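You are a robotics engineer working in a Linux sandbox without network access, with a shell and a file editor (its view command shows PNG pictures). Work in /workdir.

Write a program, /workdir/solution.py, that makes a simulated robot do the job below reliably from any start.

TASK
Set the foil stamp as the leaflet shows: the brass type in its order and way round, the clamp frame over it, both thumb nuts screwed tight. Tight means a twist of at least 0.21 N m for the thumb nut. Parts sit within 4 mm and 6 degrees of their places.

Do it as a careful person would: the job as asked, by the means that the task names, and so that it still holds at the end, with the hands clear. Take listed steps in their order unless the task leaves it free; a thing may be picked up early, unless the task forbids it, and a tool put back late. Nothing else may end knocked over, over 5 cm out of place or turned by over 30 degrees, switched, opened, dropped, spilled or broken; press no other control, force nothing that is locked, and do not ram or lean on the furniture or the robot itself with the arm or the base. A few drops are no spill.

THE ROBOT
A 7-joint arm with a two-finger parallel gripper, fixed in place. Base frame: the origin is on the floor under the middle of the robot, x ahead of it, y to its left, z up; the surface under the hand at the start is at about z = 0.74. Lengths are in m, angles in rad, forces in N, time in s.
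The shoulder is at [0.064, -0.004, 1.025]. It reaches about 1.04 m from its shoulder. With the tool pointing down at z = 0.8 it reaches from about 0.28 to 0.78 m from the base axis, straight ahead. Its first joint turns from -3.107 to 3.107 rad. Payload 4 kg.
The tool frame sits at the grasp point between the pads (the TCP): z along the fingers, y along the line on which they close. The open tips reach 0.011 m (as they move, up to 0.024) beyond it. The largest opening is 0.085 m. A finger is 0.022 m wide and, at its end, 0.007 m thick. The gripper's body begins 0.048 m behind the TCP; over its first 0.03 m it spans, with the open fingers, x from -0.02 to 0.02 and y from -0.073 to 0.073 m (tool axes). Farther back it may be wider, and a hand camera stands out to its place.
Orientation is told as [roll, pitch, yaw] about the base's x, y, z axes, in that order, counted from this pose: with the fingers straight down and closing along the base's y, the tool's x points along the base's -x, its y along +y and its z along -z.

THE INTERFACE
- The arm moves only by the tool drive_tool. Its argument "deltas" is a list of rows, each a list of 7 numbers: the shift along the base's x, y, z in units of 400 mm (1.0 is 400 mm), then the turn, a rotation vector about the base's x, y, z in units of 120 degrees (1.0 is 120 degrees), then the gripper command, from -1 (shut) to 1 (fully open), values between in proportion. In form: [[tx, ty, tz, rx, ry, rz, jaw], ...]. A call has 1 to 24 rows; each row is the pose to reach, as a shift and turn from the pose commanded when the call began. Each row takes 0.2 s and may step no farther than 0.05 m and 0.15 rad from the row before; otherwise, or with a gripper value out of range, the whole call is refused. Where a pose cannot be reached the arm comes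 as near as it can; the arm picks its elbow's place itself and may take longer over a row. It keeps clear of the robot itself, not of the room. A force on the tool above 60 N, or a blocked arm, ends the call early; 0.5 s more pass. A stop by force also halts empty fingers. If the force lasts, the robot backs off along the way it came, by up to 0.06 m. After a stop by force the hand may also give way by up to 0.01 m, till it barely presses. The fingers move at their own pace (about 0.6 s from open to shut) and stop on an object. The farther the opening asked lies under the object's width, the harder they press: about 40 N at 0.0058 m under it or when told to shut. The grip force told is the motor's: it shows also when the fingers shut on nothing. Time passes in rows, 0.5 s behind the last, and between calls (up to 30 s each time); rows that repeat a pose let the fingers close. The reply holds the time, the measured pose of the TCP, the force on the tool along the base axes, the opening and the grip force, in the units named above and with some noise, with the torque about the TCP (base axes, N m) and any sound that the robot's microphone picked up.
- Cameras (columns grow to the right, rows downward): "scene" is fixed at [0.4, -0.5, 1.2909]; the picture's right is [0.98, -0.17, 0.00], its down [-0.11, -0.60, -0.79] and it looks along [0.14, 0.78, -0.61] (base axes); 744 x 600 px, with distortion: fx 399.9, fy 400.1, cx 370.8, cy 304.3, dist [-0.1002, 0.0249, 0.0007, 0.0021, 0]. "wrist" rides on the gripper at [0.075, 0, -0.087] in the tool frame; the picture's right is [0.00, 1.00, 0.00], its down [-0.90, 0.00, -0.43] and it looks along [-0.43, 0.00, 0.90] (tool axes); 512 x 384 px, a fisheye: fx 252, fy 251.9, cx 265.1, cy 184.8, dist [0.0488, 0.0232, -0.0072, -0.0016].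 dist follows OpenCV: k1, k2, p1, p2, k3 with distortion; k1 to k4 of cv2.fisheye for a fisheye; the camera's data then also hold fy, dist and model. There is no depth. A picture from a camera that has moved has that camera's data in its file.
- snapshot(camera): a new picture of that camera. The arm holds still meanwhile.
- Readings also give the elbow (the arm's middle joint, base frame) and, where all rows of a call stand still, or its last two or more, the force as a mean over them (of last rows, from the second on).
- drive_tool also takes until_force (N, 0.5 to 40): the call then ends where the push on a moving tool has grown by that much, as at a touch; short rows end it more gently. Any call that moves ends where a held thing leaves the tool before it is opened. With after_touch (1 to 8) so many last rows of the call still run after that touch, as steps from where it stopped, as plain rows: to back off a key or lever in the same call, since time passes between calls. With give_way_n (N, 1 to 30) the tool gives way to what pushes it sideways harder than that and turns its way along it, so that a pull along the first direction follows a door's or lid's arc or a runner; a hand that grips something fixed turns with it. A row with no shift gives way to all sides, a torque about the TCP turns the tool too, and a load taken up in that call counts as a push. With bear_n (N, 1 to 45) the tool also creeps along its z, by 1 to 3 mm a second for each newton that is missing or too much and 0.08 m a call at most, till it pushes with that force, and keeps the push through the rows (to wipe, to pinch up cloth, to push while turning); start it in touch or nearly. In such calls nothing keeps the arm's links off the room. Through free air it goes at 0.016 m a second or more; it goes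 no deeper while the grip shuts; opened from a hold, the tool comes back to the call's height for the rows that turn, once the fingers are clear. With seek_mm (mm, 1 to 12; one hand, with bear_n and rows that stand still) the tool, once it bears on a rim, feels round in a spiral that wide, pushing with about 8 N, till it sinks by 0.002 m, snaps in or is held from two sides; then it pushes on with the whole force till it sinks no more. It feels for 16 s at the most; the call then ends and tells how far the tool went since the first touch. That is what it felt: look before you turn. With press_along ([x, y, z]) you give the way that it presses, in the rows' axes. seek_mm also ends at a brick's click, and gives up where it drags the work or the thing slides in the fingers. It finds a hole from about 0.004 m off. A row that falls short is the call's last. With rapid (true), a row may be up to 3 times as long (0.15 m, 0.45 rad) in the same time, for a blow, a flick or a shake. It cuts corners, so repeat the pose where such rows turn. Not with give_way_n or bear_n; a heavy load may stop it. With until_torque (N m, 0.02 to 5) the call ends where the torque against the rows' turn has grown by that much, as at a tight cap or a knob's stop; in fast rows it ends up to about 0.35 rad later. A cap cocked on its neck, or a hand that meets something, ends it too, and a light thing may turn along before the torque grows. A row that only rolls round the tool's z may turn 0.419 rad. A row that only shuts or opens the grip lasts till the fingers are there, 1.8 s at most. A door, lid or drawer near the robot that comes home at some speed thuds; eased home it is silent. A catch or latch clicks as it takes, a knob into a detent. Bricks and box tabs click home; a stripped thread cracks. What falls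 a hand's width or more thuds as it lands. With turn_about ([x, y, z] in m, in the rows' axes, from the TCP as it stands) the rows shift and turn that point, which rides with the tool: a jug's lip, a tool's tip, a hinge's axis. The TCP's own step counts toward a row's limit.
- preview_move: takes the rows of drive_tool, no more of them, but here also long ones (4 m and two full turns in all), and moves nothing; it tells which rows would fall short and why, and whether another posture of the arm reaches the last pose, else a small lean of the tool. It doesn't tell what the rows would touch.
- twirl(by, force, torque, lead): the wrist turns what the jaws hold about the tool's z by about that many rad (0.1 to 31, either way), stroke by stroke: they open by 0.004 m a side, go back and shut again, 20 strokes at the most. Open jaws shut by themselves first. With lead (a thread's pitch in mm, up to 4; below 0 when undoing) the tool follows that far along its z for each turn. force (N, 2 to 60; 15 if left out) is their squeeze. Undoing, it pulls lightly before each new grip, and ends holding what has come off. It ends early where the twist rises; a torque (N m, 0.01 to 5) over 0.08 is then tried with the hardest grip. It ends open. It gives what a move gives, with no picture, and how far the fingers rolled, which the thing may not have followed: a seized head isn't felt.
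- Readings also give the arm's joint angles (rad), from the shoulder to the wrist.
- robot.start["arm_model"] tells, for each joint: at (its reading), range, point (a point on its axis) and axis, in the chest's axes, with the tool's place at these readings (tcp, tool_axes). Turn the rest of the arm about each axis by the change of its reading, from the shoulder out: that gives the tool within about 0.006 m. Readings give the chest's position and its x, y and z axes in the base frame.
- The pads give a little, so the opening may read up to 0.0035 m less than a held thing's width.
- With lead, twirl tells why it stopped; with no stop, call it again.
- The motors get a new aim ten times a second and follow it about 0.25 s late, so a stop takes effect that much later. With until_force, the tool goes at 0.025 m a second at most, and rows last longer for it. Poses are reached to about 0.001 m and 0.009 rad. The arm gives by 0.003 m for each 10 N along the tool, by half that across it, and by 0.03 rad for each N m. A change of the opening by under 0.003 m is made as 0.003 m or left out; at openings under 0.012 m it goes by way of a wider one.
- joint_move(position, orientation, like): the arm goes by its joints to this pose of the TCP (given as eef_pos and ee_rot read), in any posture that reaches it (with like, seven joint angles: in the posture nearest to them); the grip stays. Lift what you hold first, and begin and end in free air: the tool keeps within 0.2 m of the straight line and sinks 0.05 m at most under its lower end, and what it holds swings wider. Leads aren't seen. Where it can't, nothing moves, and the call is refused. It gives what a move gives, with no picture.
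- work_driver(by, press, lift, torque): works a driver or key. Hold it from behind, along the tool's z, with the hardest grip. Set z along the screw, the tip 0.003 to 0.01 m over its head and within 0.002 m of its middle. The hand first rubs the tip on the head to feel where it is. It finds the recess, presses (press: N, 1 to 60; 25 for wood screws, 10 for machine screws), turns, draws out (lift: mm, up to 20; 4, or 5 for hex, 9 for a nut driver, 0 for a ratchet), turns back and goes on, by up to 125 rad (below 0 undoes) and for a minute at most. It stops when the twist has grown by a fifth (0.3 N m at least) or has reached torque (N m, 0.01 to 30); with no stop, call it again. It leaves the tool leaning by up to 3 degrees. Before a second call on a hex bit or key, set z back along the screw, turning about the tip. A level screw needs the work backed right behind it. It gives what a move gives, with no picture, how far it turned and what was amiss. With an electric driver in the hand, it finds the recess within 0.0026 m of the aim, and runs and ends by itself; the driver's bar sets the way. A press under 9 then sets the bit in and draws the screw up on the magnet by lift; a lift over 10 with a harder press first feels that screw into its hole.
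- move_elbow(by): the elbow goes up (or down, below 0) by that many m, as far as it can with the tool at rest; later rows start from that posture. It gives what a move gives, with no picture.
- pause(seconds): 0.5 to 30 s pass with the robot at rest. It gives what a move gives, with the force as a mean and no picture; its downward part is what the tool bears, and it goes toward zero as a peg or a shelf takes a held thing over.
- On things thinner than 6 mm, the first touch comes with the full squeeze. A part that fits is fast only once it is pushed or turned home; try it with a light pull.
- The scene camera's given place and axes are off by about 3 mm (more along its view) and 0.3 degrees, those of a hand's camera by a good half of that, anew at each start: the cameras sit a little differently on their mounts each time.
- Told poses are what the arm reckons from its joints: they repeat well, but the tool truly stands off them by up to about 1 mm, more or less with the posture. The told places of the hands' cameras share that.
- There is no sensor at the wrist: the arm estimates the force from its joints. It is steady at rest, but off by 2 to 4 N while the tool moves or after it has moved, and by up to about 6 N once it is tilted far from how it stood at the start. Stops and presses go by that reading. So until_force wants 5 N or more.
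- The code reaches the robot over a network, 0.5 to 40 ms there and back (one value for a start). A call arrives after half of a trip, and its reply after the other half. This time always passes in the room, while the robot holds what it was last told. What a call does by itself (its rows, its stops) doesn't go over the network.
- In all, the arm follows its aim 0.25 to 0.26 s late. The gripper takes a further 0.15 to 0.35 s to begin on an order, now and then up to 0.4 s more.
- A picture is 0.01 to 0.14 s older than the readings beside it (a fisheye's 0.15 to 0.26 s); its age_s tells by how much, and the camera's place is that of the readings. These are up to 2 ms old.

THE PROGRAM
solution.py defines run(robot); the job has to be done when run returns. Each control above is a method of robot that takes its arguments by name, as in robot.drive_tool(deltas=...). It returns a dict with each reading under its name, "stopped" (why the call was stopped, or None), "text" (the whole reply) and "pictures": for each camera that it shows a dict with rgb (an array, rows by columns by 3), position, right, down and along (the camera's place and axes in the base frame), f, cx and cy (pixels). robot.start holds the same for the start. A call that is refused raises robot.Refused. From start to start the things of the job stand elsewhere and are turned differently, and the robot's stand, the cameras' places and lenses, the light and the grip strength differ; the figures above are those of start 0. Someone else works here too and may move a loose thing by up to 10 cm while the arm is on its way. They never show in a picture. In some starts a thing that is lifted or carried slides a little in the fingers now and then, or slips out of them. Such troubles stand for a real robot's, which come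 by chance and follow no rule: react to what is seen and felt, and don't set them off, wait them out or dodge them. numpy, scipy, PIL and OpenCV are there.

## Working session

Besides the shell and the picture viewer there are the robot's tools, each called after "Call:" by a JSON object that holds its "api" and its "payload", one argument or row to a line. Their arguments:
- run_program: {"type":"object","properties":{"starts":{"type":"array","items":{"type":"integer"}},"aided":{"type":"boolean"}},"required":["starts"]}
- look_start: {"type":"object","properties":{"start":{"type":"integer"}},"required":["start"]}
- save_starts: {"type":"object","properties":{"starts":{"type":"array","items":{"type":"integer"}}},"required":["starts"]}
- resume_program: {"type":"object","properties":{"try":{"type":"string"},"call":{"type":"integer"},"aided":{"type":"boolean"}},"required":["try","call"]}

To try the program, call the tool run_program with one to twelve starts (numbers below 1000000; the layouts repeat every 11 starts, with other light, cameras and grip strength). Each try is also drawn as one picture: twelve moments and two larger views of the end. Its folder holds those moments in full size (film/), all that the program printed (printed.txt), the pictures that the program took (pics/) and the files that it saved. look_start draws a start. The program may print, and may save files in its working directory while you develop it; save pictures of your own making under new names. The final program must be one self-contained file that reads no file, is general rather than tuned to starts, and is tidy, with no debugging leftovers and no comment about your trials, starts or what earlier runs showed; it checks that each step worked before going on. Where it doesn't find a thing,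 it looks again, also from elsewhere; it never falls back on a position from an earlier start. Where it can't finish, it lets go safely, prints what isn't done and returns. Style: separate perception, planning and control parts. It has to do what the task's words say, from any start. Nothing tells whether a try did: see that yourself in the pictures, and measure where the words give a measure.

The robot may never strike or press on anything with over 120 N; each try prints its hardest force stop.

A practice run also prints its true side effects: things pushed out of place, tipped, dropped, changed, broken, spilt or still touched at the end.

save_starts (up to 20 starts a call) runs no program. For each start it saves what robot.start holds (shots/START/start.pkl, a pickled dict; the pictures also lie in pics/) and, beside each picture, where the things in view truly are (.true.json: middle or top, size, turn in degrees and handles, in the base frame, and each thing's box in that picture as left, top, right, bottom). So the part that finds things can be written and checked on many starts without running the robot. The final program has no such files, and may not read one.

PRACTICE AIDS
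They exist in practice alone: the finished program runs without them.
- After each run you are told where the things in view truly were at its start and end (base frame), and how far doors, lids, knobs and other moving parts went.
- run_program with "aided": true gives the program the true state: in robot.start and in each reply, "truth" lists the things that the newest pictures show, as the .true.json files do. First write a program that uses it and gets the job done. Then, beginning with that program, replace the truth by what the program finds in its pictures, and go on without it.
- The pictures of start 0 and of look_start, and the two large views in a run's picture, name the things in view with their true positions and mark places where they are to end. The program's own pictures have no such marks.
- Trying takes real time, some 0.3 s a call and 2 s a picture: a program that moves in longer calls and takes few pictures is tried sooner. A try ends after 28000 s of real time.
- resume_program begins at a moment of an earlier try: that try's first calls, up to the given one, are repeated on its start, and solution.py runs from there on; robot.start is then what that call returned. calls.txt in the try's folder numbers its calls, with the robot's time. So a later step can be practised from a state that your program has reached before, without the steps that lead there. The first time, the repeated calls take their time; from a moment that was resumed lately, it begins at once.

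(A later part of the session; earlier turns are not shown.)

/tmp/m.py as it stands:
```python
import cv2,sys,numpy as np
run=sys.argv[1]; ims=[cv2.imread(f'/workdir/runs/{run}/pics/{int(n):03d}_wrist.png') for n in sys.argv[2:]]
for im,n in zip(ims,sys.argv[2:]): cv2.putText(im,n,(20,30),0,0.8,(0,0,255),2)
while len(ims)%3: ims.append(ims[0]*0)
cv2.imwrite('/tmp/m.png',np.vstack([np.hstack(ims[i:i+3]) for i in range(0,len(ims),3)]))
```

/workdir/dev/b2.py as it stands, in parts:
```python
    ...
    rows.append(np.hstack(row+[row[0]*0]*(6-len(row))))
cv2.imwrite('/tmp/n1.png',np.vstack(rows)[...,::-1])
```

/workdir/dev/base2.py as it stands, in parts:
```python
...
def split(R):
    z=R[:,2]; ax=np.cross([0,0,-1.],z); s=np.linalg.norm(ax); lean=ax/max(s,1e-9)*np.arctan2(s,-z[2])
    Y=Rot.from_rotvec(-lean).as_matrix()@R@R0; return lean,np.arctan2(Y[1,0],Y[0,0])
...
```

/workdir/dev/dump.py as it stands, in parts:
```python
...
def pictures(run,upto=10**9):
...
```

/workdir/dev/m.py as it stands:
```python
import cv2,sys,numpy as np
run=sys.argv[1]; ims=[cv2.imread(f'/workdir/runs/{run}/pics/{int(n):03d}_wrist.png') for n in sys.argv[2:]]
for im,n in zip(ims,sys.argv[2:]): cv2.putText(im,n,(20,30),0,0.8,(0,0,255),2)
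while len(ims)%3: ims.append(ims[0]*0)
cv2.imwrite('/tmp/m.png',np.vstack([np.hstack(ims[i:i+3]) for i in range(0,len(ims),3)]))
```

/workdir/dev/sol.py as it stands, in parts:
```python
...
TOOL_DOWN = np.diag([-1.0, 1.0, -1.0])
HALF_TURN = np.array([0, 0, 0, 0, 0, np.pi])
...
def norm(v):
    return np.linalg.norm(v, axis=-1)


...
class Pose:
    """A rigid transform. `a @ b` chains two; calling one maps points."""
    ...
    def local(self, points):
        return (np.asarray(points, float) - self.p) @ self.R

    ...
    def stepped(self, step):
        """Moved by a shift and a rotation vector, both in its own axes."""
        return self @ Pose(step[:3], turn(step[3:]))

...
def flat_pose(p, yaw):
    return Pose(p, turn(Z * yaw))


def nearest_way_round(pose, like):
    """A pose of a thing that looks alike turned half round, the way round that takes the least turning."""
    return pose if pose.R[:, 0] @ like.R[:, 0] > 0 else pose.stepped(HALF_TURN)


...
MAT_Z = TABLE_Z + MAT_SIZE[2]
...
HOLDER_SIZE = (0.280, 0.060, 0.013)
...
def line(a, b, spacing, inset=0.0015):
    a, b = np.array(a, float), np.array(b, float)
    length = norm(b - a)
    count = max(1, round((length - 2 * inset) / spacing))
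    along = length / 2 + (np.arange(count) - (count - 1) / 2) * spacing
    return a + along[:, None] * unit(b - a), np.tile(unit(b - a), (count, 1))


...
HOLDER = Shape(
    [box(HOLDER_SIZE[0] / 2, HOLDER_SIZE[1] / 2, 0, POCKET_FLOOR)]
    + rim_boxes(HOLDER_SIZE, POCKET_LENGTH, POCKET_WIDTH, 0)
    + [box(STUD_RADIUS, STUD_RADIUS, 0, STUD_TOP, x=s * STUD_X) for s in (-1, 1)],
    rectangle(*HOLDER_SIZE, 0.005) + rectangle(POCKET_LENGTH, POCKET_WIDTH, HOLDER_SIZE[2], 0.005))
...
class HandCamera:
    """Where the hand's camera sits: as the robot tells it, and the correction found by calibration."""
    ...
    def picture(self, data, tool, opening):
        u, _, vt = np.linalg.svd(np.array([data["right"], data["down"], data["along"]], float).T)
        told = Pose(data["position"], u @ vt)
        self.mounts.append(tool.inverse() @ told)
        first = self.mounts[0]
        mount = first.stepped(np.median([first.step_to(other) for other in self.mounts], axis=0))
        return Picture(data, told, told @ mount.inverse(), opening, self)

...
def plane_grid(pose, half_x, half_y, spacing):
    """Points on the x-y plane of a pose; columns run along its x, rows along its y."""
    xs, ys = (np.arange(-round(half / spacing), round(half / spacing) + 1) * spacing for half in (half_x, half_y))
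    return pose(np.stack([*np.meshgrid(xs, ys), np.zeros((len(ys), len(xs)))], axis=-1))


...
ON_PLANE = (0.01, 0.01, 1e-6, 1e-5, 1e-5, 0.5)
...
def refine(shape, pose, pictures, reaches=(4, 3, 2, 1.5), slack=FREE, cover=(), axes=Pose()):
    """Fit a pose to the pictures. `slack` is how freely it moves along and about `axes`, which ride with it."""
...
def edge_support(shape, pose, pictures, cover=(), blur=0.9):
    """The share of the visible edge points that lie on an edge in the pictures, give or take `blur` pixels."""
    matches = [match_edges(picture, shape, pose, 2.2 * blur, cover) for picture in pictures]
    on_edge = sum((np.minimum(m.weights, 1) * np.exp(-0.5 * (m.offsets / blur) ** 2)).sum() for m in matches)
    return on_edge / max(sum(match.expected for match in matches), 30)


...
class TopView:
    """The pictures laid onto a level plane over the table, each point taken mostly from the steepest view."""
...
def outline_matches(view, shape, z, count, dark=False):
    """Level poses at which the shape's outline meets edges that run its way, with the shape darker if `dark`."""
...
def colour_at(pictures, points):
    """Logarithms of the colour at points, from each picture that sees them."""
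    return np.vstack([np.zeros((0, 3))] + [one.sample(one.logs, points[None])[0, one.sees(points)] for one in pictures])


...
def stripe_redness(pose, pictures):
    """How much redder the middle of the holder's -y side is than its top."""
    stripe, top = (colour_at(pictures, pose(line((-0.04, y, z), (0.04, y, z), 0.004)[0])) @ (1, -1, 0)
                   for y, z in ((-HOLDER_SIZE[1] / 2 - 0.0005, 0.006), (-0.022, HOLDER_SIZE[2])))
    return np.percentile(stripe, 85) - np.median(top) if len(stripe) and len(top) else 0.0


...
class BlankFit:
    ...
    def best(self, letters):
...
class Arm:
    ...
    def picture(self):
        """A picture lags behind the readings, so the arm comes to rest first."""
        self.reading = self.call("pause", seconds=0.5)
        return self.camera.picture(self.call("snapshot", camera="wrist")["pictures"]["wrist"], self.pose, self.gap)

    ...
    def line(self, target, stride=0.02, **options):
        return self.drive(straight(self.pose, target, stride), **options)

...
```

Call:
{"api": "run_program", "payload": {
  "starts": [230,231,232,233,234,235,236,237,238,239],
  "aided": true
}}

```text
start 230: the program ran to its end; ended at 1502 s after 769 calls; force stops 0; side effects: none; picture: runs/028_start230/film.png
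truly, at the start (base frame, m): brass heart type middle [0.752, 0.117, 0.76], turned -4.0 degrees; brass y type middle [0.689, 0.32, 0.76], turned 126.0 degrees; brass r type middle [0.634, -0.227, 0.76], turned 162.0 degrees; brass e type middle [0.545, 0.168, 0.76], turned -84.0 degrees; brass k type middle [0.769, -0.283, 0.76], turned -157.0 degrees; brass a type middle [0.771, 0.062, 0.76], turned 170.0 degrees; brass b type middle [0.751, 0.242, 0.76], turned -111.0 degrees; clamp frame middle [0.587, 0.0, 0.758], turned -90.0 degrees; thumb nut middle [0.563, -0.284, 0.754], turned 140.0 degrees; thumb nut middle [0.497, -0.171, 0.746], turned -30.0 degrees
truly, at the end (base frame, m): brass heart type middle [0.692, 0.066, 0.768], turned -90.0 degrees; brass y type middle [0.691, 0.04, 0.768], turned -90.0 degrees; brass r type middle [0.692, 0.017, 0.768], turned -90.0 degrees; brass e type middle [0.692, -0.002, 0.768], turned -90.0 degrees; brass k type middle [0.691, -0.023, 0.768], turned -90.0 degrees; brass a type middle [0.691, -0.047, 0.768], turned -90.0 degrees; brass b type middle [0.691, -0.069, 0.768], turned -90.0 degrees; clamp frame middle [0.692, 0.0, 0.764], turned -90.0 degrees; thumb nut middle [0.692, 0.121, 0.772], turned 78.0 degrees; thumb nut middle [0.692, -0.119, 0.772], turned 38.0 degrees; type holder middle [0.692, 0.001, 0.763], turned -90.0 degrees; type work board middle [0.672, 0.0, 0.748], turned -90.0 degrees; foil stamp leaflet middle [0.94, 0.002, 0.873], turned -90.0 degrees
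Trouble: chaos.
Trouble: the arm was stopped on its way (stopped in row 2: the held thing left the tool; the commanded pose is now the measured one).
Trouble: the arm was stopped on its way (stopped in row 12: the held thing left the tool; the commanded pose is now the measured one).
Trouble: chaos.
Trouble: chaos.
The stamp is set and both thumb nuts are tight.

start 231: the program ran to its end; ended at 1611 s after 820 calls; force stops 0; side effects: none; picture: runs/028_start231/film.png
truly, at the start (base frame, m): brass heart type middle [0.732, 0.223, 0.76], turned 112.0 degrees; brass y type middle [0.698, 0.332, 0.76], turned 139.0 degrees; brass r type middle [0.675, -0.265, 0.756], turned -169.0 degrees; brass e type middle [0.49, 0.326, 0.76], turned -152.0 degrees; brass k type middle [0.733, -0.236, 0.76], turned 148.0 degrees; brass a type middle [0.745, 0.157, 0.76], turned -6.0 degrees; brass b type middle [0.587, 0.478, 0.752], turned -92.0 degrees; clamp frame middle [0.537, 0.1, 0.758], turned -90.0 degrees; thumb nut middle [0.547, -0.245, 0.754], turned -69.0 degrees; thumb nut middle [0.335, -0.109, 0.746], turned 108.0 degrees
truly, at the end (base frame, m): brass heart type middle [0.642, 0.165, 0.768], turned -90.0 degrees; brass y type middle [0.642, 0.139, 0.768], turned -90.0 degrees; brass r type middle [0.642, 0.116, 0.768], turned -90.0 degrees; brass e type middle [0.642, 0.097, 0.768], turned -90.0 degrees; brass k type middle [0.642, 0.077, 0.768], turned -90.0 degrees; brass a type middle [0.642, 0.053, 0.768], turned -90.0 degrees; brass b type middle [0.642, 0.03, 0.768], turned -90.0 degrees; clamp frame middle [0.641, 0.1, 0.764], turned -90.0 degrees; thumb nut middle [0.642, 0.22, 0.772], turned -62.0 degrees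; thumb nut middle [0.642, -0.02, 0.772], turned -72.0 degrees; type holder middle [0.642, 0.1, 0.763], turned -90.0 degrees; type work board middle [0.622, 0.1, 0.748], turned -90.0 degrees; foil stamp leaflet middle [0.898, 0.107, 0.873], turned -91.0 degrees
Trouble: chaos.
Trouble: chaos.
Trouble: chaos.
Trouble: the arm was stopped on its way (stopped in row 7: the held thing left the tool; the commanded pose is now the measured one).
The stamp is set and both thumb nuts are tight.

start 232: the program ran to its end; ended at 2840 s after 1201 calls; force stops 0; side effects: none; picture: runs/028_start232/film.png
truly, at the start (base frame, m): brass heart type middle [0.752, 0.139, 0.76], turned -81.0 degrees; brass y type middle [0.699, 0.388, 0.76], turned -142.0 degrees; brass r type middle [0.755, -0.178, 0.76], turned -55.0 degrees; brass e type middle [0.556, 0.42, 0.76], turned 126.0 degrees; brass k type middle [0.585, -0.235, 0.76], turned -44.0 degrees; brass a type middle [0.743, 0.052, 0.76], turned 13.0 degrees; brass b type middle [0.607, 0.432, 0.76], turned 123.0 degrees; clamp frame middle [0.537, 0.1, 0.758], turned -90.0 degrees; thumb nut middle [0.395, -0.084, 0.746], turned 82.0 degrees; thumb nut middle [0.495, -0.09, 0.754], turned -46.0 degrees
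truly, at the end (base frame, m): brass heart type middle [0.752, 0.139, 0.76], turned -81.0 degrees; brass y type middle [0.699, 0.388, 0.76], turned -142.0 degrees; brass r type middle [0.755, -0.178, 0.76], turned -55.0 degrees; brass e type middle [0.556, 0.42, 0.76], turned 126.0 degrees; brass k type middle [0.585, -0.235, 0.76], turned -44.0 degrees; brass a type middle [0.743, 0.052, 0.76], turned 13.0 degrees; brass b type middle [0.607, 0.432, 0.76], turned 123.0 degrees; clamp frame middle [0.537, 0.1, 0.758], turned -90.0 degrees; thumb nut middle [0.395, -0.084, 0.746], turned 82.0 degrees; thumb nut middle [0.495, -0.09, 0.754], turned -46.0 degrees; type holder middle [0.642, 0.1, 0.763], turned -90.0 degrees; type work board middle [0.622, 0.1, 0.748], turned -90.0 degrees; foil stamp leaflet middle [0.899, 0.097, 0.873], turned -90.0 degrees
Trouble: the part 'B' was not found or not taken up.
Trouble: the mat or the holder is not to be seen.
Trouble: the part 'B' was not found or not taken up.
Trouble: there is no safe way to grip a part.
Trouble: the part 'B' was not found or not taken up.
Trouble: the part 'B' was not found or not taken up.
Trouble: the part 'B' was not found or not taken up.
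line 1559, in drive
    self.reading = self.call("drive_tool", deltas=np.array(rows).tolist(), **options)
                   ~~~~~~~~~^^^^^^^^^^^^^^^^^^^^^^^^^^^^^^^^^^^^^^^^^^^^^^^^^^^^^^^^^
  File "solution.py", line 2001, in w
    try: r=f(*a,**k)
           ~^^^^^^^^
  File "solution.py", line 1544, in call
    return getattr(self.robot, control)(**arguments)
           ~~~~~~~~~~~~~~~~~~~~~~~~~~~~^^^^^^^^^^^^^
  File "solution.py", line 1975, in f
    if s.n>1200: raise RuntimeError('dev cap on calls')
                 ^^^^^^^^^^^^^^^^^^^^^^^^^^^^^^^^^^^^^^
RuntimeError: dev cap on calls

start 233: the program ran to its end; ended at 1520 s after 764 calls; force stops 0; side effects: none; picture: runs/028_start233/film.png
truly, at the start (base frame, m): brass heart type middle [0.728, 0.075, 0.76], turned 6.0 degrees; brass y type middle [0.584, 0.283, 0.76], turned -20.0 degrees; brass r type middle [0.696, -0.235, 0.76], turned -117.0 degrees; brass e type middle [0.549, 0.347, 0.76], turned -170.0 degrees; brass k type middle [0.574, -0.238, 0.76], turned -99.0 degrees; brass a type middle [0.589, -0.112, 0.76], turned 148.0 degrees; brass b type middle [0.713, 0.413, 0.76], turned 166.0 degrees; clamp frame middle [0.537, 0.1, 0.758], turned -90.0 degrees; thumb nut middle [0.343, -0.035, 0.746], turned -93.0 degrees; thumb nut middle [0.422, -0.141, 0.746], turned -139.0 degrees; type work board middle [0.622, 0.1, 0.748], turned -90.0 degrees; type holder middle [0.642, 0.1, 0.763], turned -90.0 degrees
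truly, at the end (base frame, m): brass heart type middle [0.642, 0.167, 0.768], turned -90.0 degrees; brass y type middle [0.642, 0.141, 0.768], turned -90.0 degrees; brass r type middle [0.642, 0.119, 0.768], turned -90.0 degrees; brass e type middle [0.642, 0.099, 0.768], turned -90.0 degrees; brass k type middle [0.642, 0.079, 0.768], turned -90.0 degrees; brass a type middle [0.643, 0.055, 0.768], turned -90.0 degrees; brass b type middle [0.642, 0.032, 0.768], turned -90.0 degrees; clamp frame middle [0.642, 0.1, 0.764], turned -90.0 degrees; thumb nut middle [0.642, -0.02, 0.772], turned -118.0 degrees; thumb nut middle [0.642, 0.22, 0.772], turned -51.0 degrees; type holder middle [0.642, 0.1, 0.763], turned -90.0 degrees; type work board middle [0.622, 0.1, 0.748], turned -90.0 degrees; foil stamp leaflet middle [0.889, 0.094, 0.873], turned -91.0 degrees
Trouble: chaos.
Trouble: chaos.
Trouble: chaos.
The stamp is set and both thumb nuts are tight.

start 234: the program ran to its end; ended at 1976 s after 1201 calls; force stops 0; side effects: none; picture: runs/028_start234/film.png
truly, at the start (base frame, m): brass heart type middle [0.734, 0.222, 0.76], turned 178.0 degrees; brass y type middle [0.755, 0.335, 0.76], turned -18.0 degrees; brass r type middle [0.677, -0.224, 0.76], turned 94.0 degrees; brass e type middle [0.423, 0.271, 0.752], turned -104.0 degrees; brass k type middle [0.675, -0.171, 0.76], turned 24.0 degrees; brass a type middle [0.748, -0.039, 0.76], turned -13.0 degrees; brass b type middle [0.629, 0.431, 0.76], turned -179.0 degrees; clamp frame middle [0.537, 0.1, 0.758], turned -90.0 degrees; thumb nut middle [0.511, -0.075, 0.754], turned 170.0 degrees; thumb nut middle [0.468, -0.199, 0.752], turned -41.0 degrees
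truly, at the end (base frame, m): brass heart type middle [0.642, 0.165, 0.768], turned -91.0 degrees; brass y type middle [0.642, 0.139, 0.768], turned -90.0 degrees; brass r type middle [0.642, 0.116, 0.768], turned -90.0 degrees; brass e type middle [0.642, 0.097, 0.768], turned -90.0 degrees; brass k type middle [0.642, 0.076, 0.768], turned -90.0 degrees; brass a type middle [0.642, 0.052, 0.768], turned -90.0 degrees; brass b type middle [0.642, 0.03, 0.768], turned -90.0 degrees; clamp frame middle [0.642, 0.101, 0.764], turned -90.0 degrees; thumb nut middle [0.784, 0.038, 0.754], turned 0.0 degrees; thumb nut middle [0.642, -0.02, 0.772], turned -94.0 degrees; type holder middle [0.642, 0.1, 0.763], turned -90.0 degrees; type work board middle [0.622, 0.1, 0.748], turned -90.0 degrees; foil stamp leaflet middle [0.891, 0.05, 0.873], turned -90.0 degrees
Trouble: chaos.
Trouble: the arm was stopped on its way (stopped in row 1: the held thing left the tool; the commanded pose is now the measured one).
Trouble: the arm was stopped on its way (stopped in row 6: the held thing left the tool; the commanded pose is now the measured one).
Trouble: chaos.
Trouble: the arm was stopped on its way (stopped in row 7: the held thing left the tool; the commanded pose is now the measured one).
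Trouble: the part has left the fingers.
Trouble: chaos.
Trouble: the arm was stopped on its way (stopped in row 6: the held thing left the tool; the commanded pose is now the measured one).
Trouble: the part 'nut' was not found or not taken up.
in picture
    return self.camera.picture(self.call("snapshot", camera="wrist")["pictures"]["wrist"], self.pose, self.gap)
                               ~~~~~~~~~^^^^^^^^^^^^^^^^^^^^^^^^^^^^
  File "solution.py", line 2001, in w
    try: r=f(*a,**k)
           ~^^^^^^^^
  File "solution.py", line 1544, in call
    return getattr(self.robot, control)(**arguments)
           ~~~~~~~~~~~~~~~~~~~~~~~~~~~~^^^^^^^^^^^^^
  File "solution.py", line 1975, in f
    if s.n>1200: raise RuntimeError('dev cap on calls')
                 ^^^^^^^^^^^^^^^^^^^^^^^^^^^^^^^^^^^^^^
RuntimeError: dev cap on calls

start 235: the program ran to its end; ended at 1743 s after 943 calls; force stops 0; side effects: none; picture: runs/028_start235/film.png
truly, at the start (base frame, m): brass heart type middle [0.735, 0.199, 0.76], turned 162.0 degrees; brass y type middle [0.598, 0.368, 0.76], turned 91.0 degrees; brass r type middle [0.621, -0.264, 0.76], turned 170.0 degrees; brass e type middle [0.552, 0.413, 0.756], turned -141.0 degrees; brass k type middle [0.581, -0.187, 0.76], turned 107.0 degrees; brass a type middle [0.746, -0.095, 0.76], turned -121.0 degrees; brass b type middle [0.714, 0.342, 0.76], turned -148.0 degrees; clamp frame middle [0.537, 0.05, 0.758], turned -90.0 degrees; thumb nut middle [0.554, -0.284, 0.754], turned 2.0 degrees; thumb nut middle [0.386, -0.165, 0.746], turned 73.0 degrees; type holder middle [0.642, 0.05, 0.763], turned -90.0 degrees; type work board middle [0.622, 0.05, 0.748], turned -90.0 degrees; foil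 stamp leaflet middle [0.899, 0.022, 0.873], turned -90.0 degrees
truly, at the end (base frame, m): brass heart type middle [0.643, 0.115, 0.768], turned -91.0 degrees; brass y type middle [0.641, 0.088, 0.768], turned -90.0 degrees; brass r type middle [0.642, 0.066, 0.768], turned -90.0 degrees; brass e type middle [0.642, 0.046, 0.768], turned -90.0 degrees; brass k type middle [0.642, 0.026, 0.768], turned -90.0 degrees; brass a type middle [0.642, 0.002, 0.768], turned -90.0 degrees; brass b type middle [0.642, -0.021, 0.768], turned -90.0 degrees; clamp frame middle [0.642, 0.05, 0.764], turned -90.0 degrees; thumb nut middle [0.642, 0.169, 0.772], turned -45.0 degrees; thumb nut middle [0.642, -0.071, 0.772], turned 37.0 degrees; type holder middle [0.642, 0.049, 0.763], turned -90.0 degrees; type work board middle [0.622, 0.05, 0.748], turned -90.0 degrees; foil stamp leaflet middle [0.899, 0.022, 0.873], turned -90.0 degrees
Trouble: the arm was stopped on its way (stopped in row 10: the held thing left the tool; the commanded pose is now the measured one).
Trouble: the part has left the fingers.
Trouble: chaos.
Trouble: chaos.
Trouble: the part has left the fingers.
Trouble: chaos.
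Trouble: the arm was stopped on its way (stopped in row 4: the held thing left the tool; the commanded pose is now the measured one).
Trouble: the arm was stopped on its way (stopped in row 8: the held thing left the tool; the commanded pose is now the measured one).
The stamp is set and both thumb nuts are tight.

start 236: the program ran to its end; ended at 1749 s after 930 calls; force stops 0; side effects: none; picture: runs/028_start236/film.png
truly, at the start (base frame, m): brass heart type middle [0.597, 0.089, 0.76], turned -149.0 degrees; brass y type middle [0.626, 0.228, 0.76], turned 14.0 degrees; brass r type middle [0.612, -0.359, 0.76], turned -18.0 degrees; brass e type middle [0.55, 0.283, 0.752], turned -125.0 degrees; brass k type middle [0.736, -0.367, 0.76], turned -7.0 degrees; brass a type middle [0.727, -0.07, 0.76], turned 163.0 degrees; brass b type middle [0.719, 0.277, 0.75], turned 86.0 degrees; clamp frame middle [0.537, -0.1, 0.758], turned -90.0 degrees; thumb nut middle [0.543, -0.492, 0.746], turned 123.0 degrees; thumb nut middle [0.507, -0.44, 0.754], turned -16.0 degrees
truly, at the end (base frame, m): brass heart type middle [0.643, -0.034, 0.768], turned -90.0 degrees; brass y type middle [0.642, -0.059, 0.768], turned -90.0 degrees; brass r type middle [0.643, -0.082, 0.768], turned -90.0 degrees; brass e type middle [0.643, -0.101, 0.768], turned -90.0 degrees; brass k type middle [0.643, -0.121, 0.768], turned -90.0 degrees; brass a type middle [0.642, -0.145, 0.768], turned -90.0 degrees; brass b type middle [0.642, -0.168, 0.768], turned -90.0 degrees; clamp frame middle [0.643, -0.099, 0.764], turned -90.0 degrees; thumb nut middle [0.642, 0.02, 0.772], turned 180.0 degrees; thumb nut middle [0.642, -0.22, 0.772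], turned 80.0 degrees; type holder middle [0.642, -0.1, 0.763], turned -90.0 degrees; type work board middle [0.622, -0.1, 0.748], turned -90.0 degrees; foil stamp leaflet middle [0.888, -0.076, 0.873], turned -90.0 degrees
Trouble: chaos.
Trouble: the arm was stopped on its way (stopped in row 5: the held thing left the tool; the commanded pose is now the measured one).
Trouble: chaos.
Trouble: the arm was stopped on its way (stopped in row 4: the held thing left the tool; the commanded pose is now the measured one).
Trouble: chaos.
Trouble: the arm was stopped on its way (stopped in row 8: the held thing left the tool; the commanded pose is now the measured one).
The stamp is set and both thumb nuts are tight.

start 237: the program ran to its end; ended at 1480 s after 727 calls; force stops 0; side effects: none; picture: runs/028_start237/film.png
truly, at the start (base frame, m): brass heart type middle [0.739, 0.231, 0.76], turned 101.0 degrees; brass y type middle [0.741, 0.366, 0.76], turned -9.0 degrees; brass r type middle [0.746, -0.192, 0.76], turned 162.0 degrees; brass e type middle [0.602, 0.34, 0.76], turned -90.0 degrees; brass k type middle [0.788, -0.245, 0.76], turned -159.0 degrees; brass a type middle [0.699, -0.126, 0.76], turned 180.0 degrees; brass b type middle [0.629, 0.378, 0.76], turned 71.0 degrees; clamp frame middle [0.587, 0.05, 0.758], turned -90.0 degrees; thumb nut middle [0.62, -0.335, 0.746], turned -79.0 degrees; thumb nut middle [0.537, -0.18, 0.754], turned -135.0 degrees; type work board middle [0.672, 0.05, 0.748], turned -90.0 degrees; type holder middle [0.692, 0.05, 0.763], turned -90.0 degrees
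truly, at the end (base frame, m): brass heart type middle [0.694, 0.115, 0.768], turned -92.0 degrees; brass y type middle [0.693, 0.089, 0.768], turned -92.0 degrees; brass r type middle [0.692, 0.066, 0.768], turned -92.0 degrees; brass e type middle [0.691, 0.047, 0.768], turned -92.0 degrees; brass k type middle [0.691, 0.026, 0.768], turned -92.0 degrees; brass a type middle [0.69, 0.002, 0.768], turned -92.0 degrees; brass b type middle [0.69, -0.02, 0.768], turned -92.0 degrees; clamp frame middle [0.692, 0.049, 0.764], turned -92.0 degrees; thumb nut middle [0.688, -0.07, 0.772], turned 17.0 degrees; thumb nut middle [0.695, 0.17, 0.772], turned -16.0 degrees; type holder middle [0.692, 0.05, 0.763], turned -92.0 degrees; type work board middle [0.672, 0.05, 0.748], turned -90.0 degrees; foil stamp leaflet middle [0.941, 0.113, 0.873], turned -92.0 degrees
Trouble: chaos.
Trouble: chaos.
Trouble: chaos.
The stamp is set and both thumb nuts are tight.

start 238: the program ran to its end; ended at 1973 s after 1201 calls; force stops 0; side effects: fs nut0 on the floor; picture: runs/028_start238/film.png
truly, at the start (base frame, m): brass heart type middle [0.72, 0.289, 0.76], turned -172.0 degrees; brass y type middle [0.638, 0.407, 0.76], turned 33.0 degrees; brass r type middle [0.613, -0.182, 0.76], turned 104.0 degrees; brass e type middle [0.515, 0.283, 0.76], turned 41.0 degrees; brass k type middle [0.656, -0.279, 0.752], turned -136.0 degrees; brass a type middle [0.755, -0.079, 0.76], turned -23.0 degrees; brass b type middle [0.624, 0.331, 0.76], turned -69.0 degrees; clamp frame middle [0.537, 0.1, 0.758], turned -90.0 degrees; thumb nut middle [0.549, -0.069, 0.754], turned 150.0 degrees; thumb nut middle [0.482, -0.203, 0.754], turned 89.0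 degrees; type work board middle [0.622, 0.1, 0.748], turned -90.0 degrees; type holder middle [0.642, 0.1, 0.763], turned -90.0 degrees
truly, at the end (base frame, m): brass heart type middle [0.642, 0.165, 0.768], turned -91.0 degrees; brass y type middle [0.641, 0.138, 0.768], turned -90.0 degrees; brass r type middle [0.641, 0.116, 0.768], turned -90.0 degrees; brass e type middle [0.642, 0.096, 0.768], turned -90.0 degrees; brass k type middle [0.642, 0.076, 0.768], turned -90.0 degrees; brass a type middle [0.642, 0.052, 0.768], turned -90.0 degrees; brass b type middle [0.641, 0.03, 0.768], turned -90.0 degrees; clamp frame middle [0.641, 0.101, 0.764], turned -90.0 degrees; thumb nut middle [0.641, -0.02, 0.772], turned 169.0 degrees; type holder middle [0.642, 0.1, 0.763], turned -90.0 degrees; type work board middle [0.622, 0.1, 0.748], turned -90.0 degrees; foil stamp leaflet middle [0.899, 0.078, 0.873], turned -90.0 degrees
Trouble: the arm was stopped on its way (stopped in row 4: the held thing left the tool; the commanded pose is now the measured one).
Trouble: the arm was stopped on its way (stopped in row 4: the held thing left the tool; the commanded pose is now the measured one).
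Trouble: chaos.
Trouble: chaos.
Trouble: chaos.
Trouble: the arm was stopped on its way (stopped in row 5: the held thing left the tool; the commanded pose is now the measured one).
Trouble: the part 'nut' was not found or not taken up.
in picture
    return self.camera.picture(self.call("snapshot", camera="wrist")["pictures"]["wrist"], self.pose, self.gap)
                               ~~~~~~~~~^^^^^^^^^^^^^^^^^^^^^^^^^^^^
  File "solution.py", line 2001, in w
    try: r=f(*a,**k)
           ~^^^^^^^^
  File "solution.py", line 1544, in call
    return getattr(self.robot, control)(**arguments)
           ~~~~~~~~~~~~~~~~~~~~~~~~~~~~^^^^^^^^^^^^^
  File "solution.py", line 1975, in f
    if s.n>1200: raise RuntimeError('dev cap on calls')
                 ^^^^^^^^^^^^^^^^^^^^^^^^^^^^^^^^^^^^^^
RuntimeError: dev cap on calls

start 239: the program ran to its end; ended at 1512 s after 771 calls; force stops 0; side effects: none; picture: runs/028_start239/film.png
truly, at the start (base frame, m): brass heart type middle [0.708, 0.058, 0.76], turned 147.0 degrees; brass y type middle [0.676, 0.383, 0.752], turned 125.0 degrees; brass r type middle [0.58, -0.222, 0.76], turned -40.0 degrees; brass e type middle [0.488, 0.207, 0.76], turned -174.0 degrees; brass k type middle [0.704, -0.237, 0.76], turned 89.0 degrees; brass a type middle [0.735, -0.017, 0.76], turned 145.0 degrees; brass b type middle [0.602, 0.334, 0.76], turned 106.0 degrees; clamp frame middle [0.537, 0.0, 0.758], turned -90.0 degrees; thumb nut middle [0.474, -0.374, 0.746], turned -28.0 degrees; thumb nut middle [0.361, -0.273, 0.746], turned -57.0 degrees; type work board middle [0.622, 0.0, 0.748], turned -90.0 degrees; type holder middle [0.642, 0.0, 0.763], turned -90.0 degrees
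truly, at the end (base frame, m): brass heart type middle [0.643, 0.064, 0.768], turned -91.0 degrees; brass y type middle [0.643, 0.039, 0.768], turned -90.0 degrees; brass r type middle [0.643, 0.016, 0.768], turned -90.0 degrees; brass e type middle [0.643, -0.003, 0.768], turned -90.0 degrees; brass k type middle [0.643, -0.024, 0.768], turned -90.0 degrees; brass a type middle [0.643, -0.048, 0.768], turned -90.0 degrees; brass b type middle [0.642, -0.07, 0.768], turned -90.0 degrees; clamp frame middle [0.643, 0.0, 0.764], turned -91.0 degrees; thumb nut middle [0.642, -0.12, 0.772], turned 162.0 degrees; thumb nut middle [0.643, 0.12, 0.772], turned -158.0 degrees; type holder middle [0.642, 0.0, 0.763], turned -90.0 degrees; type work board middle [0.622, 0.0, 0.748], turned -90.0 degrees; foil stamp leaflet middle [0.891, -0.01, 0.873], turned -88.0 degrees
Trouble: chaos.
Trouble: the arm was stopped on its way (stopped in row 2: the held thing left the tool; the commanded pose is now the measured one).
Trouble: chaos.
Trouble: chaos.
Trouble: the arm was stopped on its way (stopped in row 3: the held thing left the tool; the commanded pose is now the measured one).
The stamp is set and both thumb nuts are tight.
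```

```bash
cd /workdir && cut -c1-330 runs/028_start232/trace.txt | head -24; python3 dev/m.py 028_start232 $(ls runs/028_start232/pics | grep wrist.png | sed -n '2,7p' | cut -d_ -f1)
```

```text
[2 t=6] joint_move  [0.565, 0.621, -0.014, 1.22, -0.173, 1.194, 1.052] None
[11 t=19] move_elbow  [0.698, 0.525, 0.522, 1.45, -0.058, 1.271, -1.784] None
[34 t=52] move_elbow  [0.658, 0.972, 0.267, 1.141, 0.047, 1.196, -2.103] None
[42 t=60] track_holder True d[51.7 -0.0 0.0]r[0.0 -0.0 0.0] sup 0.62
[42 t=60] find_holder holder [637.54 104.05 748.  ] -90.15 True cam d[-1.4 4.4 2.3]r[-0.0 -0.0 -0.0] frame(542,104,t2) A?(751,57) B?(753,138) brass?(760,-176) Y?(694,384) K?(591,-232) B?(602,427) E?(551,416) nut?(528,214) nut?(500,-85) nut?(400,-79) nut?(532,-27)
[51 t=95] examine B?(753,138) -> brass?(753,138) err[ 1.2 -1.5  0.2] yaw21.0 tilt0/0 | frame(542,104,t2) A?(751,57) brass?(753,138) brass?(760,-176) Y?(694,384) K?(591,-232) B?(602,427) E?(551,416) nut?(528,214) nut?(500,-85) nut?(400,-79) nut?(532,-27)
[60 t=117] examine B?(602,427) -> brass?(602,427) err[-4.8 -4.7  0.2] yaw-3.0 tilt0/0 | frame(542,104,t2) A?(751,57) brass?(753,138) brass?(760,-176) Y?(694,384) K?(591,-232) brass?(602,427) brass?(551,416) nut?(528,214) nut?(500,-85) nut?(400,-79) nut?(532,-27)
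[70 t=149] examine brass?(760,-176) -> brass?(760,-176) err[5.  2.  0.2] yaw55.0 tilt0/0 | frame(542,104,t2) A?(751,57) brass?(753,138) brass?(760,-176) Y?(694,384) K?(591,-232) brass?(602,427) brass?(551,416) nut?(528,214) nut?(500,-85) nut?(400,-79) nut?(532,-27)
[80 t=173] examine brass?(551,416) -> brass?(551,416) err[-5.3 -4.1  0.2] yaw4.0 tilt0/0 | frame(542,104,t2) A?(751,57) brass?(753,138) brass?(760,-176) Y?(694,384) K?(591,-232) brass?(602,427) brass?(551,416) nut?(528,214) nut?(500,-85) nut?(400,-79) nut?(532,-27)
[89 t=202] examine brass?(753,138) -> brass?(753,138) err[ 1.2 -1.5  0.2] yaw21.0 tilt0/0 | frame(542,104,t2) A?(751,57) brass?(753,138) brass?(760,-176) Y?(694,384) K?(591,-232) brass?(602,427) brass?(551,416) nut?(528,214) nut?(500,-85) nut?(400,-79) nut?(532,-27)
[98 t=223] examine brass?(760,-176) -> brass?(760,-176) err[5.  2.  0.2] yaw55.0 tilt0/0 | frame(542,104,t2) A?(751,57) brass?(753,138) brass?(760,-176) Y?(694,384) K?(591,-232) brass?(602,427) brass?(551,416) nut?(528,214) nut?(500,-85) nut?(400,-79) nut?(532,-27)
[108 t=246] examine brass?(602,427) -> brass?(602,427) err[-4.8 -4.7  0.2] yaw-3.0 tilt0/0 | frame(542,104,t2) A?(751,57) brass?(753,138) brass?(760,-176) Y?(694,384) K?(591,-232) brass?(602,427) brass?(551,416) nut?(528,214) nut?(500,-85) nut?(400,-79) nut?(532,-27)
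[117 t=272] examine brass?(551,416) -> brass?(551,416) err[-5.3 -4.1  0.2] yaw4.0 tilt0/0 | frame(542,104,t2) A?(751,57) brass?(753,138) brass?(760,-176) Y?(694,384) K?(591,-232) brass?(602,427) brass?(551,416) nut?(528,214) nut?(500,-85) nut?(400,-79) nut?(532,-27)
[126 t=300] examine brass?(753,138) -> brass?(753,138) err[ 1.2 -1.5  0.2] yaw21.0 tilt0/0 | frame(542,104,t2) A?(751,57) brass?(753,138) brass?(760,-176) Y?(694,384) K?(591,-232) brass?(602,427) brass?(551,416) nut?(528,214) nut?(500,-85) nut?(400,-79) nut?(532,-27)
[134 t=320] move_elbow  [-0.113, 1.133, 0.398, 0.763, -0.391, 1.178, -1.723] None
[136 t=321] examine brass?(760,-176) -> brass?(760,-176) err[5.  2.  0.2] yaw55.0 tilt0/0 | frame(542,104,t2) A?(751,57) brass?(753,138) brass?(760,-176) Y?(694,384) K?(591,-232) brass?(602,427) brass?(551,416) nut?(528,214) nut?(500,-85) nut?(400,-79) nut?(532,-27)
[146 t=344] examine brass?(602,427) -> brass?(602,427) err[-4.8 -4.7  0.2] yaw-3.0 tilt0/0 | frame(542,104,t2) A?(751,57) brass?(753,138) brass?(760,-176) Y?(694,384) K?(591,-232) brass?(602,427) brass?(551,416) nut?(528,214) nut?(500,-85) nut?(400,-79) nut?(532,-27)
[155 t=370] examine brass?(551,416) -> brass?(551,416) err[-5.3 -4.1  0.2] yaw4.0 tilt0/0 | frame(542,104,t2) A?(751,57) brass?(753,138) brass?(760,-176) Y?(694,384) K?(591,-232) brass?(602,427) brass?(551,416) nut?(528,214) nut?(500,-85) nut?(400,-79) nut?(532,-27)
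[164 t=391] examine A?(751,57) -> brass?(751,57) err[7.9 4.9 0.2] yaw-3.0 tilt0/0 | frame(542,104,t2) brass?(751,57) brass?(753,138) brass?(760,-176) Y?(694,384) K?(591,-232) brass?(602,427) brass?(551,416) nut?(528,214) nut?(500,-85) nut?(400,-79) nut?(532,-27)
[173 t=412] examine brass?(751,57) -> brass?(751,57) err[7.9 4.9 0.2] yaw-3.0 tilt0/0 | frame(542,104,t2) brass?(751,57) brass?(753,138) brass?(760,-176) Y?(694,384) K?(591,-232) brass?(602,427) brass?(551,416) nut?(528,214) nut?(500,-85) nut?(400,-79) nut?(532,-27)
[182 t=433] examine brass?(751,57) -> brass?(751,57) err[7.9 4.9 0.2] yaw-3.0 tilt0/0 | frame(542,104,t2) brass?(751,57) brass?(753,138) brass?(760,-176) Y?(694,384) K?(591,-232) brass?(602,427) brass?(551,416) nut?(528,214) nut?(500,-85) nut?(400,-79) nut?(532,-27)
[191 t=454] examine Y?(694,384) -> brass?(694,384) err[-4.9 -4.2  0.2] yaw2.0 tilt0/0 | frame(542,104,t2) brass?(751,57) brass?(753,138) brass?(760,-176) brass?(694,384) K?(591,-232) brass?(602,427) brass?(551,416) nut?(528,214) nut?(500,-85) nut?(400,-79) nut?(532,-27)
[191 t=454] MISHAP fetch the part 'B' was not found or not taken up
[198 t=474] track_holder False d[0.0 0.0 0.0]r[0.0 0.0 0.0] sup 0.54
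```

View /tmp/m.png

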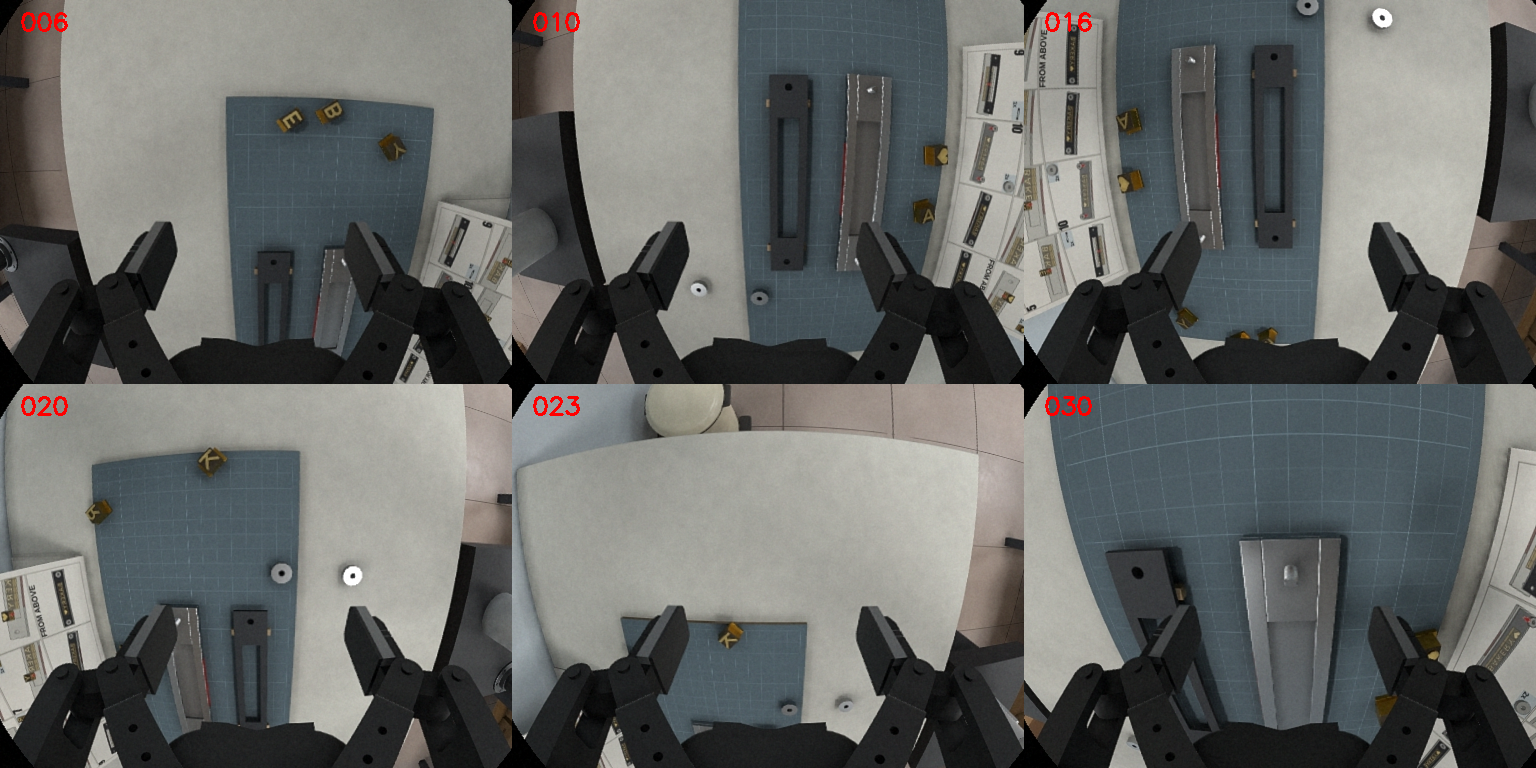

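```bash
cd /workdir && cat dev/dump.py; cat > dev/h3.py <<'E'
from dump import *
import sys
np.set_printoptions(suppress=True,precision=2,linewidth=200)
cam,ps,tr=pictures(sys.argv[1],45); P=[ps[k] for k in sorted(ps)][1:6]
view=TopView(P, MAT_Z + HOLDER_SIZE[2], 0.003)
for pose in outline_matches(view, HOLDER, MAT_Z, 14):
    p0=pose; pose = refine(HOLDER, pose, P, (5, 3, 2), ON_PLANE); print(p0.p[:2]*1e3,pose.p[:2]*1e3,round(np.degrees(pose.yaw)),round(edge_support(HOLDER,pose,P,blur=1.5),2),np.array([stripe_redness(o,P) for o in (pose,pose.stepped(HALF_TURN))]))
pose=refine(HOLDER,flat_pose((.642,.1,MAT_Z),-np.pi/2),P,(5,3,2),ON_PLANE); print('true',pose.p*1e3,edge_support(HOLDER,pose,P,blur=1.5),stripe_redness(pose,P))
im=np.exp(view.logs); cv2.imwrite('/tmp/n1.png',cv2.resize(np.clip(255*(im/200)**.6,0,255)[...,::-1].transpose(1,0,2),None,fx=3,fy=3,interpolation=cv2.INTER_CUBIC))
E
./py dev/h3.py runs/028_start232
```

```text
"""survey and calibration pictures of runs -> /tmp/surveys.pkl (plain data)"""
import os,pickle,glob,cv2,sys,numpy as np
from sol import *
def pictures(run,upto=10**9):
    log=pickle.load(open(run+'/log.pkl','rb')); files=sorted(glob.glob(run+'/pics/*_wrist.png'),key=lambda f:int(os.path.basename(f).split('_')[0])); cam=HandCamera(); out={}; k=0; n=0; prev=None; tr={}
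    for name,kw,r in log:
        if isinstance(r,str): continue
        if r['pictures']:
            rd=r if name=='start' else prev
            tool=Pose(rd["eef_pos"], Rotation.from_euler("xyz", rd["ee_rot"]).as_matrix() @ TOOL_DOWN)
            if n<=upto: out[n]=cam.picture({**r['pictures']['wrist'],'rgb':cv2.imread(files[k])[...,::-1]},tool,rd['finger_gap']); tr[n]=r.get('truth')
            k+=1
        prev=r; n+=1
    return cam,out,tr
[538.  96.] [538.63  99.2 ] 90 0.62 [-0.07 -0.02]
[634.  99.] [635.95 100.3 ] 89 0.7 [ 0.   -0.13]
[538. 135.] [538.93 134.6 ] 90 0.52 [ 0.01 -0.03]
[538. 156.] [539.02 156.63] 90 0.53 [ 0.01 -0.04]
[586.  99.] [586.81  98.46] 90 0.57 [0.47 0.04]
[499.  96.] [498.96  98.31] 90 0.55 [-0.06  0.04]
[544.  45.] [544.96  43.3 ] 93 0.49 [0.   0.01]
[637. 159.] [637.2  159.22] 89 0.64 [0.01 0.13]
[646.  39.] [646.21  39.94] 90 0.63 [0.01 0.29]
[643.  66.] [642.87  65.06] 93 0.54 [0.01 0.06]
[586. 138.] [587.04 137.77] 90 0.54 [0.36 0.09]
[496.  39.] [496.64  38.03] 89 0.52 [0.03 0.01]
[583. 156.] [586.45 156.46] 90 0.55 [0.14 0.11]
[499. 156.] [498.23 157.89] 94 0.48 [0.01 0.15]
true [641.44 100.41 748.  ] 0.6040529538812656 0.18995246887207004[ WARN:0@2.198] global loadsave.cpp:1063 imwrite_ Unsupported depth image for selected encoder is fallbacked to CV_8U.
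```

View /tmp/n1.png

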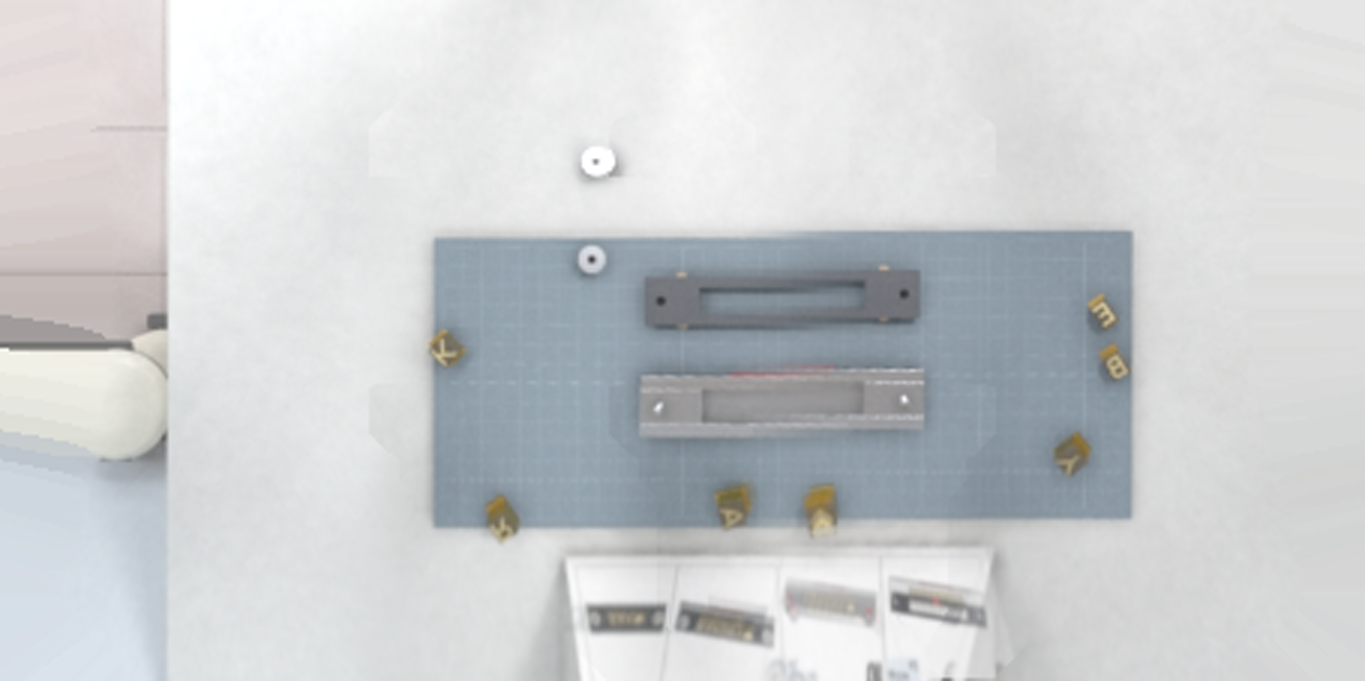

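```bash
cd /workdir && cat > dev/h4.py <<'E'
# cache of the first 11 pictures of each recorded start
from dump import *
import re
os.makedirs('/tmp/first',exist_ok=True)
for run in sorted(glob.glob('runs/0*_start*'))[::-1]:
    n=run.split('start')[1]; f=f'/tmp/first/{n}.pkl'
    if os.path.exists(f) or not os.path.exists(run+'/log.pkl') or int(run[5:8]) in (24,26,27) or int(run[5:8])<12: continue
    log=pickle.load(open(run+'/log.pkl','rb')); files=sorted(glob.glob(run+'/pics/*_wrist.png'),key=lambda f:int(os.path.basename(f).split('_')[0])); out=[]; prev=None; truth=None
    if 'arm_model' not in log[0][2]: continue
    for name,kw,r in log:
        if isinstance(r,str): continue
        if r['pictures']:
            rd=r if name=='start' else prev
            out.append((r['pictures']['wrist'],files[len(out)],rd['eef_pos'],rd['ee_rot'],rd['finger_gap']))
            truth=truth or next((t for t in r.get('truth') or [] if 'holder' in t['name']),None)
            if len(out)==12: break
        prev=r
    if truth and len(out)==12: pickle.dump((out,truth),open(f,'wb'))
print(len(os.listdir('/tmp/first')))
E
./py dev/h4.py; cat > dev/first.py <<'E'
from sol import *
import pickle,glob,os
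np.set_printoptions(suppress=True,precision=2,linewidth=200)
def starts(): return sorted(int(os.path.basename(f)[:-4]) for f in glob.glob('/tmp/first/*.pkl'))
def load(n):
    out,truth=pickle.load(open(f'/tmp/first/{n}.pkl','rb')); cam=HandCamera()
    P=[cam.picture({**d,'rgb':cv2.imread('/workdir/'+f)[...,::-1]},Pose(p,Rotation.from_euler('xyz',r).as_matrix()@TOOL_DOWN),g) for d,f,p,r,g in out]
    return cam,P[1:6],P[6:],flat_pose((*truth['centre'][:2],MAT_Z),np.radians(truth['yaw']))
E
cat > dev/h5.py <<'E'
from first import *
import sys
res={}
def band(pose,P):
    top=colour_at(P,pose(line((-0.04,-0.015,HOLDER_SIZE[2]),(0.04,-0.015,HOLDER_SIZE[2]),0.004)[0]))@(1,-1,0); best=[]
    for y in np.arange(-0.037,-0.023,0.002):
        s=colour_at(P,pose(line((-0.04,y,.006),(0.04,y,.006),0.004)[0]))@(1,-1,0); best.append(np.percentile(s,85) if len(s) else -9)
    return max(best)-np.median(top) if len(top) else 0
def body(pose,P):
    on=colour_at(P,plane_grid(pose@Pose(Z*.013),.13,.02,.01).reshape(-1,3)); off=np.vstack([colour_at(P,plane_grid(pose@Pose((0,y,0)),.13,.004,.008).reshape(-1,3)) for y in(-.05,.05)])
    return np.percentile(on@(1,0,-1),20)-np.median(off@(1,0,-1)) if len(on) and len(off) else 0
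for n in starts()[int(sys.argv[1])::2]:
    cam,S,C,T=load(n); r={}
    for tag,P in (('S',S),('C',C)):
        r[tag]=[]
        for pose in outline_matches(TopView(P, MAT_Z + HOLDER_SIZE[2], 0.003), HOLDER, MAT_Z, 8):
            pose = refine(HOLDER, pose, P, (5, 3, 2), ON_PLANE); pose=nearest_way_round(pose,T); ways=(pose,pose.stepped(HALF_TURN))
            r[tag].append((T.local(pose.p)[:2]*1e3,edge_support(HOLDER,pose,P,blur=1.5),[stripe_redness(o,P) for o in ways],[band(o,P) for o in ways],body(pose,P)))
    res[n]=r
pickle.dump(res,open(f'/tmp/h5_{sys.argv[1]}.pkl','wb'))
E
(./py dev/h5.py 0 & ./py dev/h5.py 1; wait); cat > dev/h6.py <<'E'
import pickle,numpy as np
np.set_printoptions(suppress=True,precision=2,linewidth=200)
res={**pickle.load(open('/tmp/h5_0.pkl','rb')),**pickle.load(open('/tmp/h5_1.pkl','rb'))}
pc=lambda a:np.percentile(a,[0,2,10,50,90,100])
for tag in 'SC':
    T={n:max([c for c in r[tag] if np.linalg.norm(c[0])<9],key=lambda c:c[1],default=None) for n,r in res.items()}; print(tag,len(T),'no true',[n for n in T if T[n] is None]); T={n:c for n,c in T.items() if c}
    F={n:[c for c in res[n][tag] if np.linalg.norm(c[0])>=12] for n in T}
    print(' err',pc([np.linalg.norm(c[0]) for c in T.values()]),'sup',pc([c[1] for c in T.values()]),'\n red',pc([c[2][0] for c in T.values()]),'band',pc([c[3][0] for c in T.values()]),'band other',pc([c[3][1] for c in T.values()]),'\n body',pc([c[4] for c in T.values()]),'false body',pc([max(c[4] for c in f) for f in F.values()]))
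    for name,sc in (('sup',lambda c:c[1]),('old',lambda c:c[1]*(max(c[2])>.12)),('band',lambda c:c[1]*(max(c[3])>.12)),('band+body',lambda c:(c[1]+np.clip(c[4],-.0,.2))*(max(c[3])>.12))):
        print('  ',name,pc([sc(T[n])-max(map(sc,F[n])) for n in T]))
E
./py dev/h6.py
```

```text
79
S 79 no true []
 err [0.09 0.24 0.6  1.26 3.09 6.06] sup [0.64 0.66 0.7  0.85 0.93 0.96] 
 red [-0.13  0.22  0.27  0.38  0.61  0.67] band [0.29 0.31 0.34 0.4  0.65 0.74] band other [-0.02 -0.01 -0.01 -0.    0.    0.01] 
 body [0.17 0.17 0.18 0.22 0.24 0.25] false body [0.14 0.15 0.16 0.19 0.22 0.23]
   sup [0.   0.03 0.05 0.09 0.15 0.18]
   old [-0.64  0.02  0.04  0.09  0.15  0.18]
   band [0.   0.03 0.05 0.09 0.15 0.18]
   band+body [0.03 0.05 0.06 0.11 0.17 0.21]
C 79 no true []
 err [0.12 0.19 0.44 1.03 1.99 3.56] sup [0.5  0.53 0.56 0.72 0.84 0.93] 
 red [0.38 0.66 0.91 1.03 1.07 1.1 ] band [0.95 0.97 1.   1.04 1.07 1.11] band other [0.02 0.02 0.03 0.03 0.04 0.05] 
 body [0.14 0.16 0.17 0.18 0.19 0.2 ] false body [0.   0.01 0.14 0.17 0.18 0.2 ]
   sup [-0.07 -0.02  0.02  0.06  0.09  0.31]
   old [-0.07  0.02  0.03  0.07  0.4   0.82]
   band [-0.07  0.02  0.03  0.07  0.18  0.31]
   band+body [-0.05  0.03  0.05  0.09  0.35  0.48]
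```

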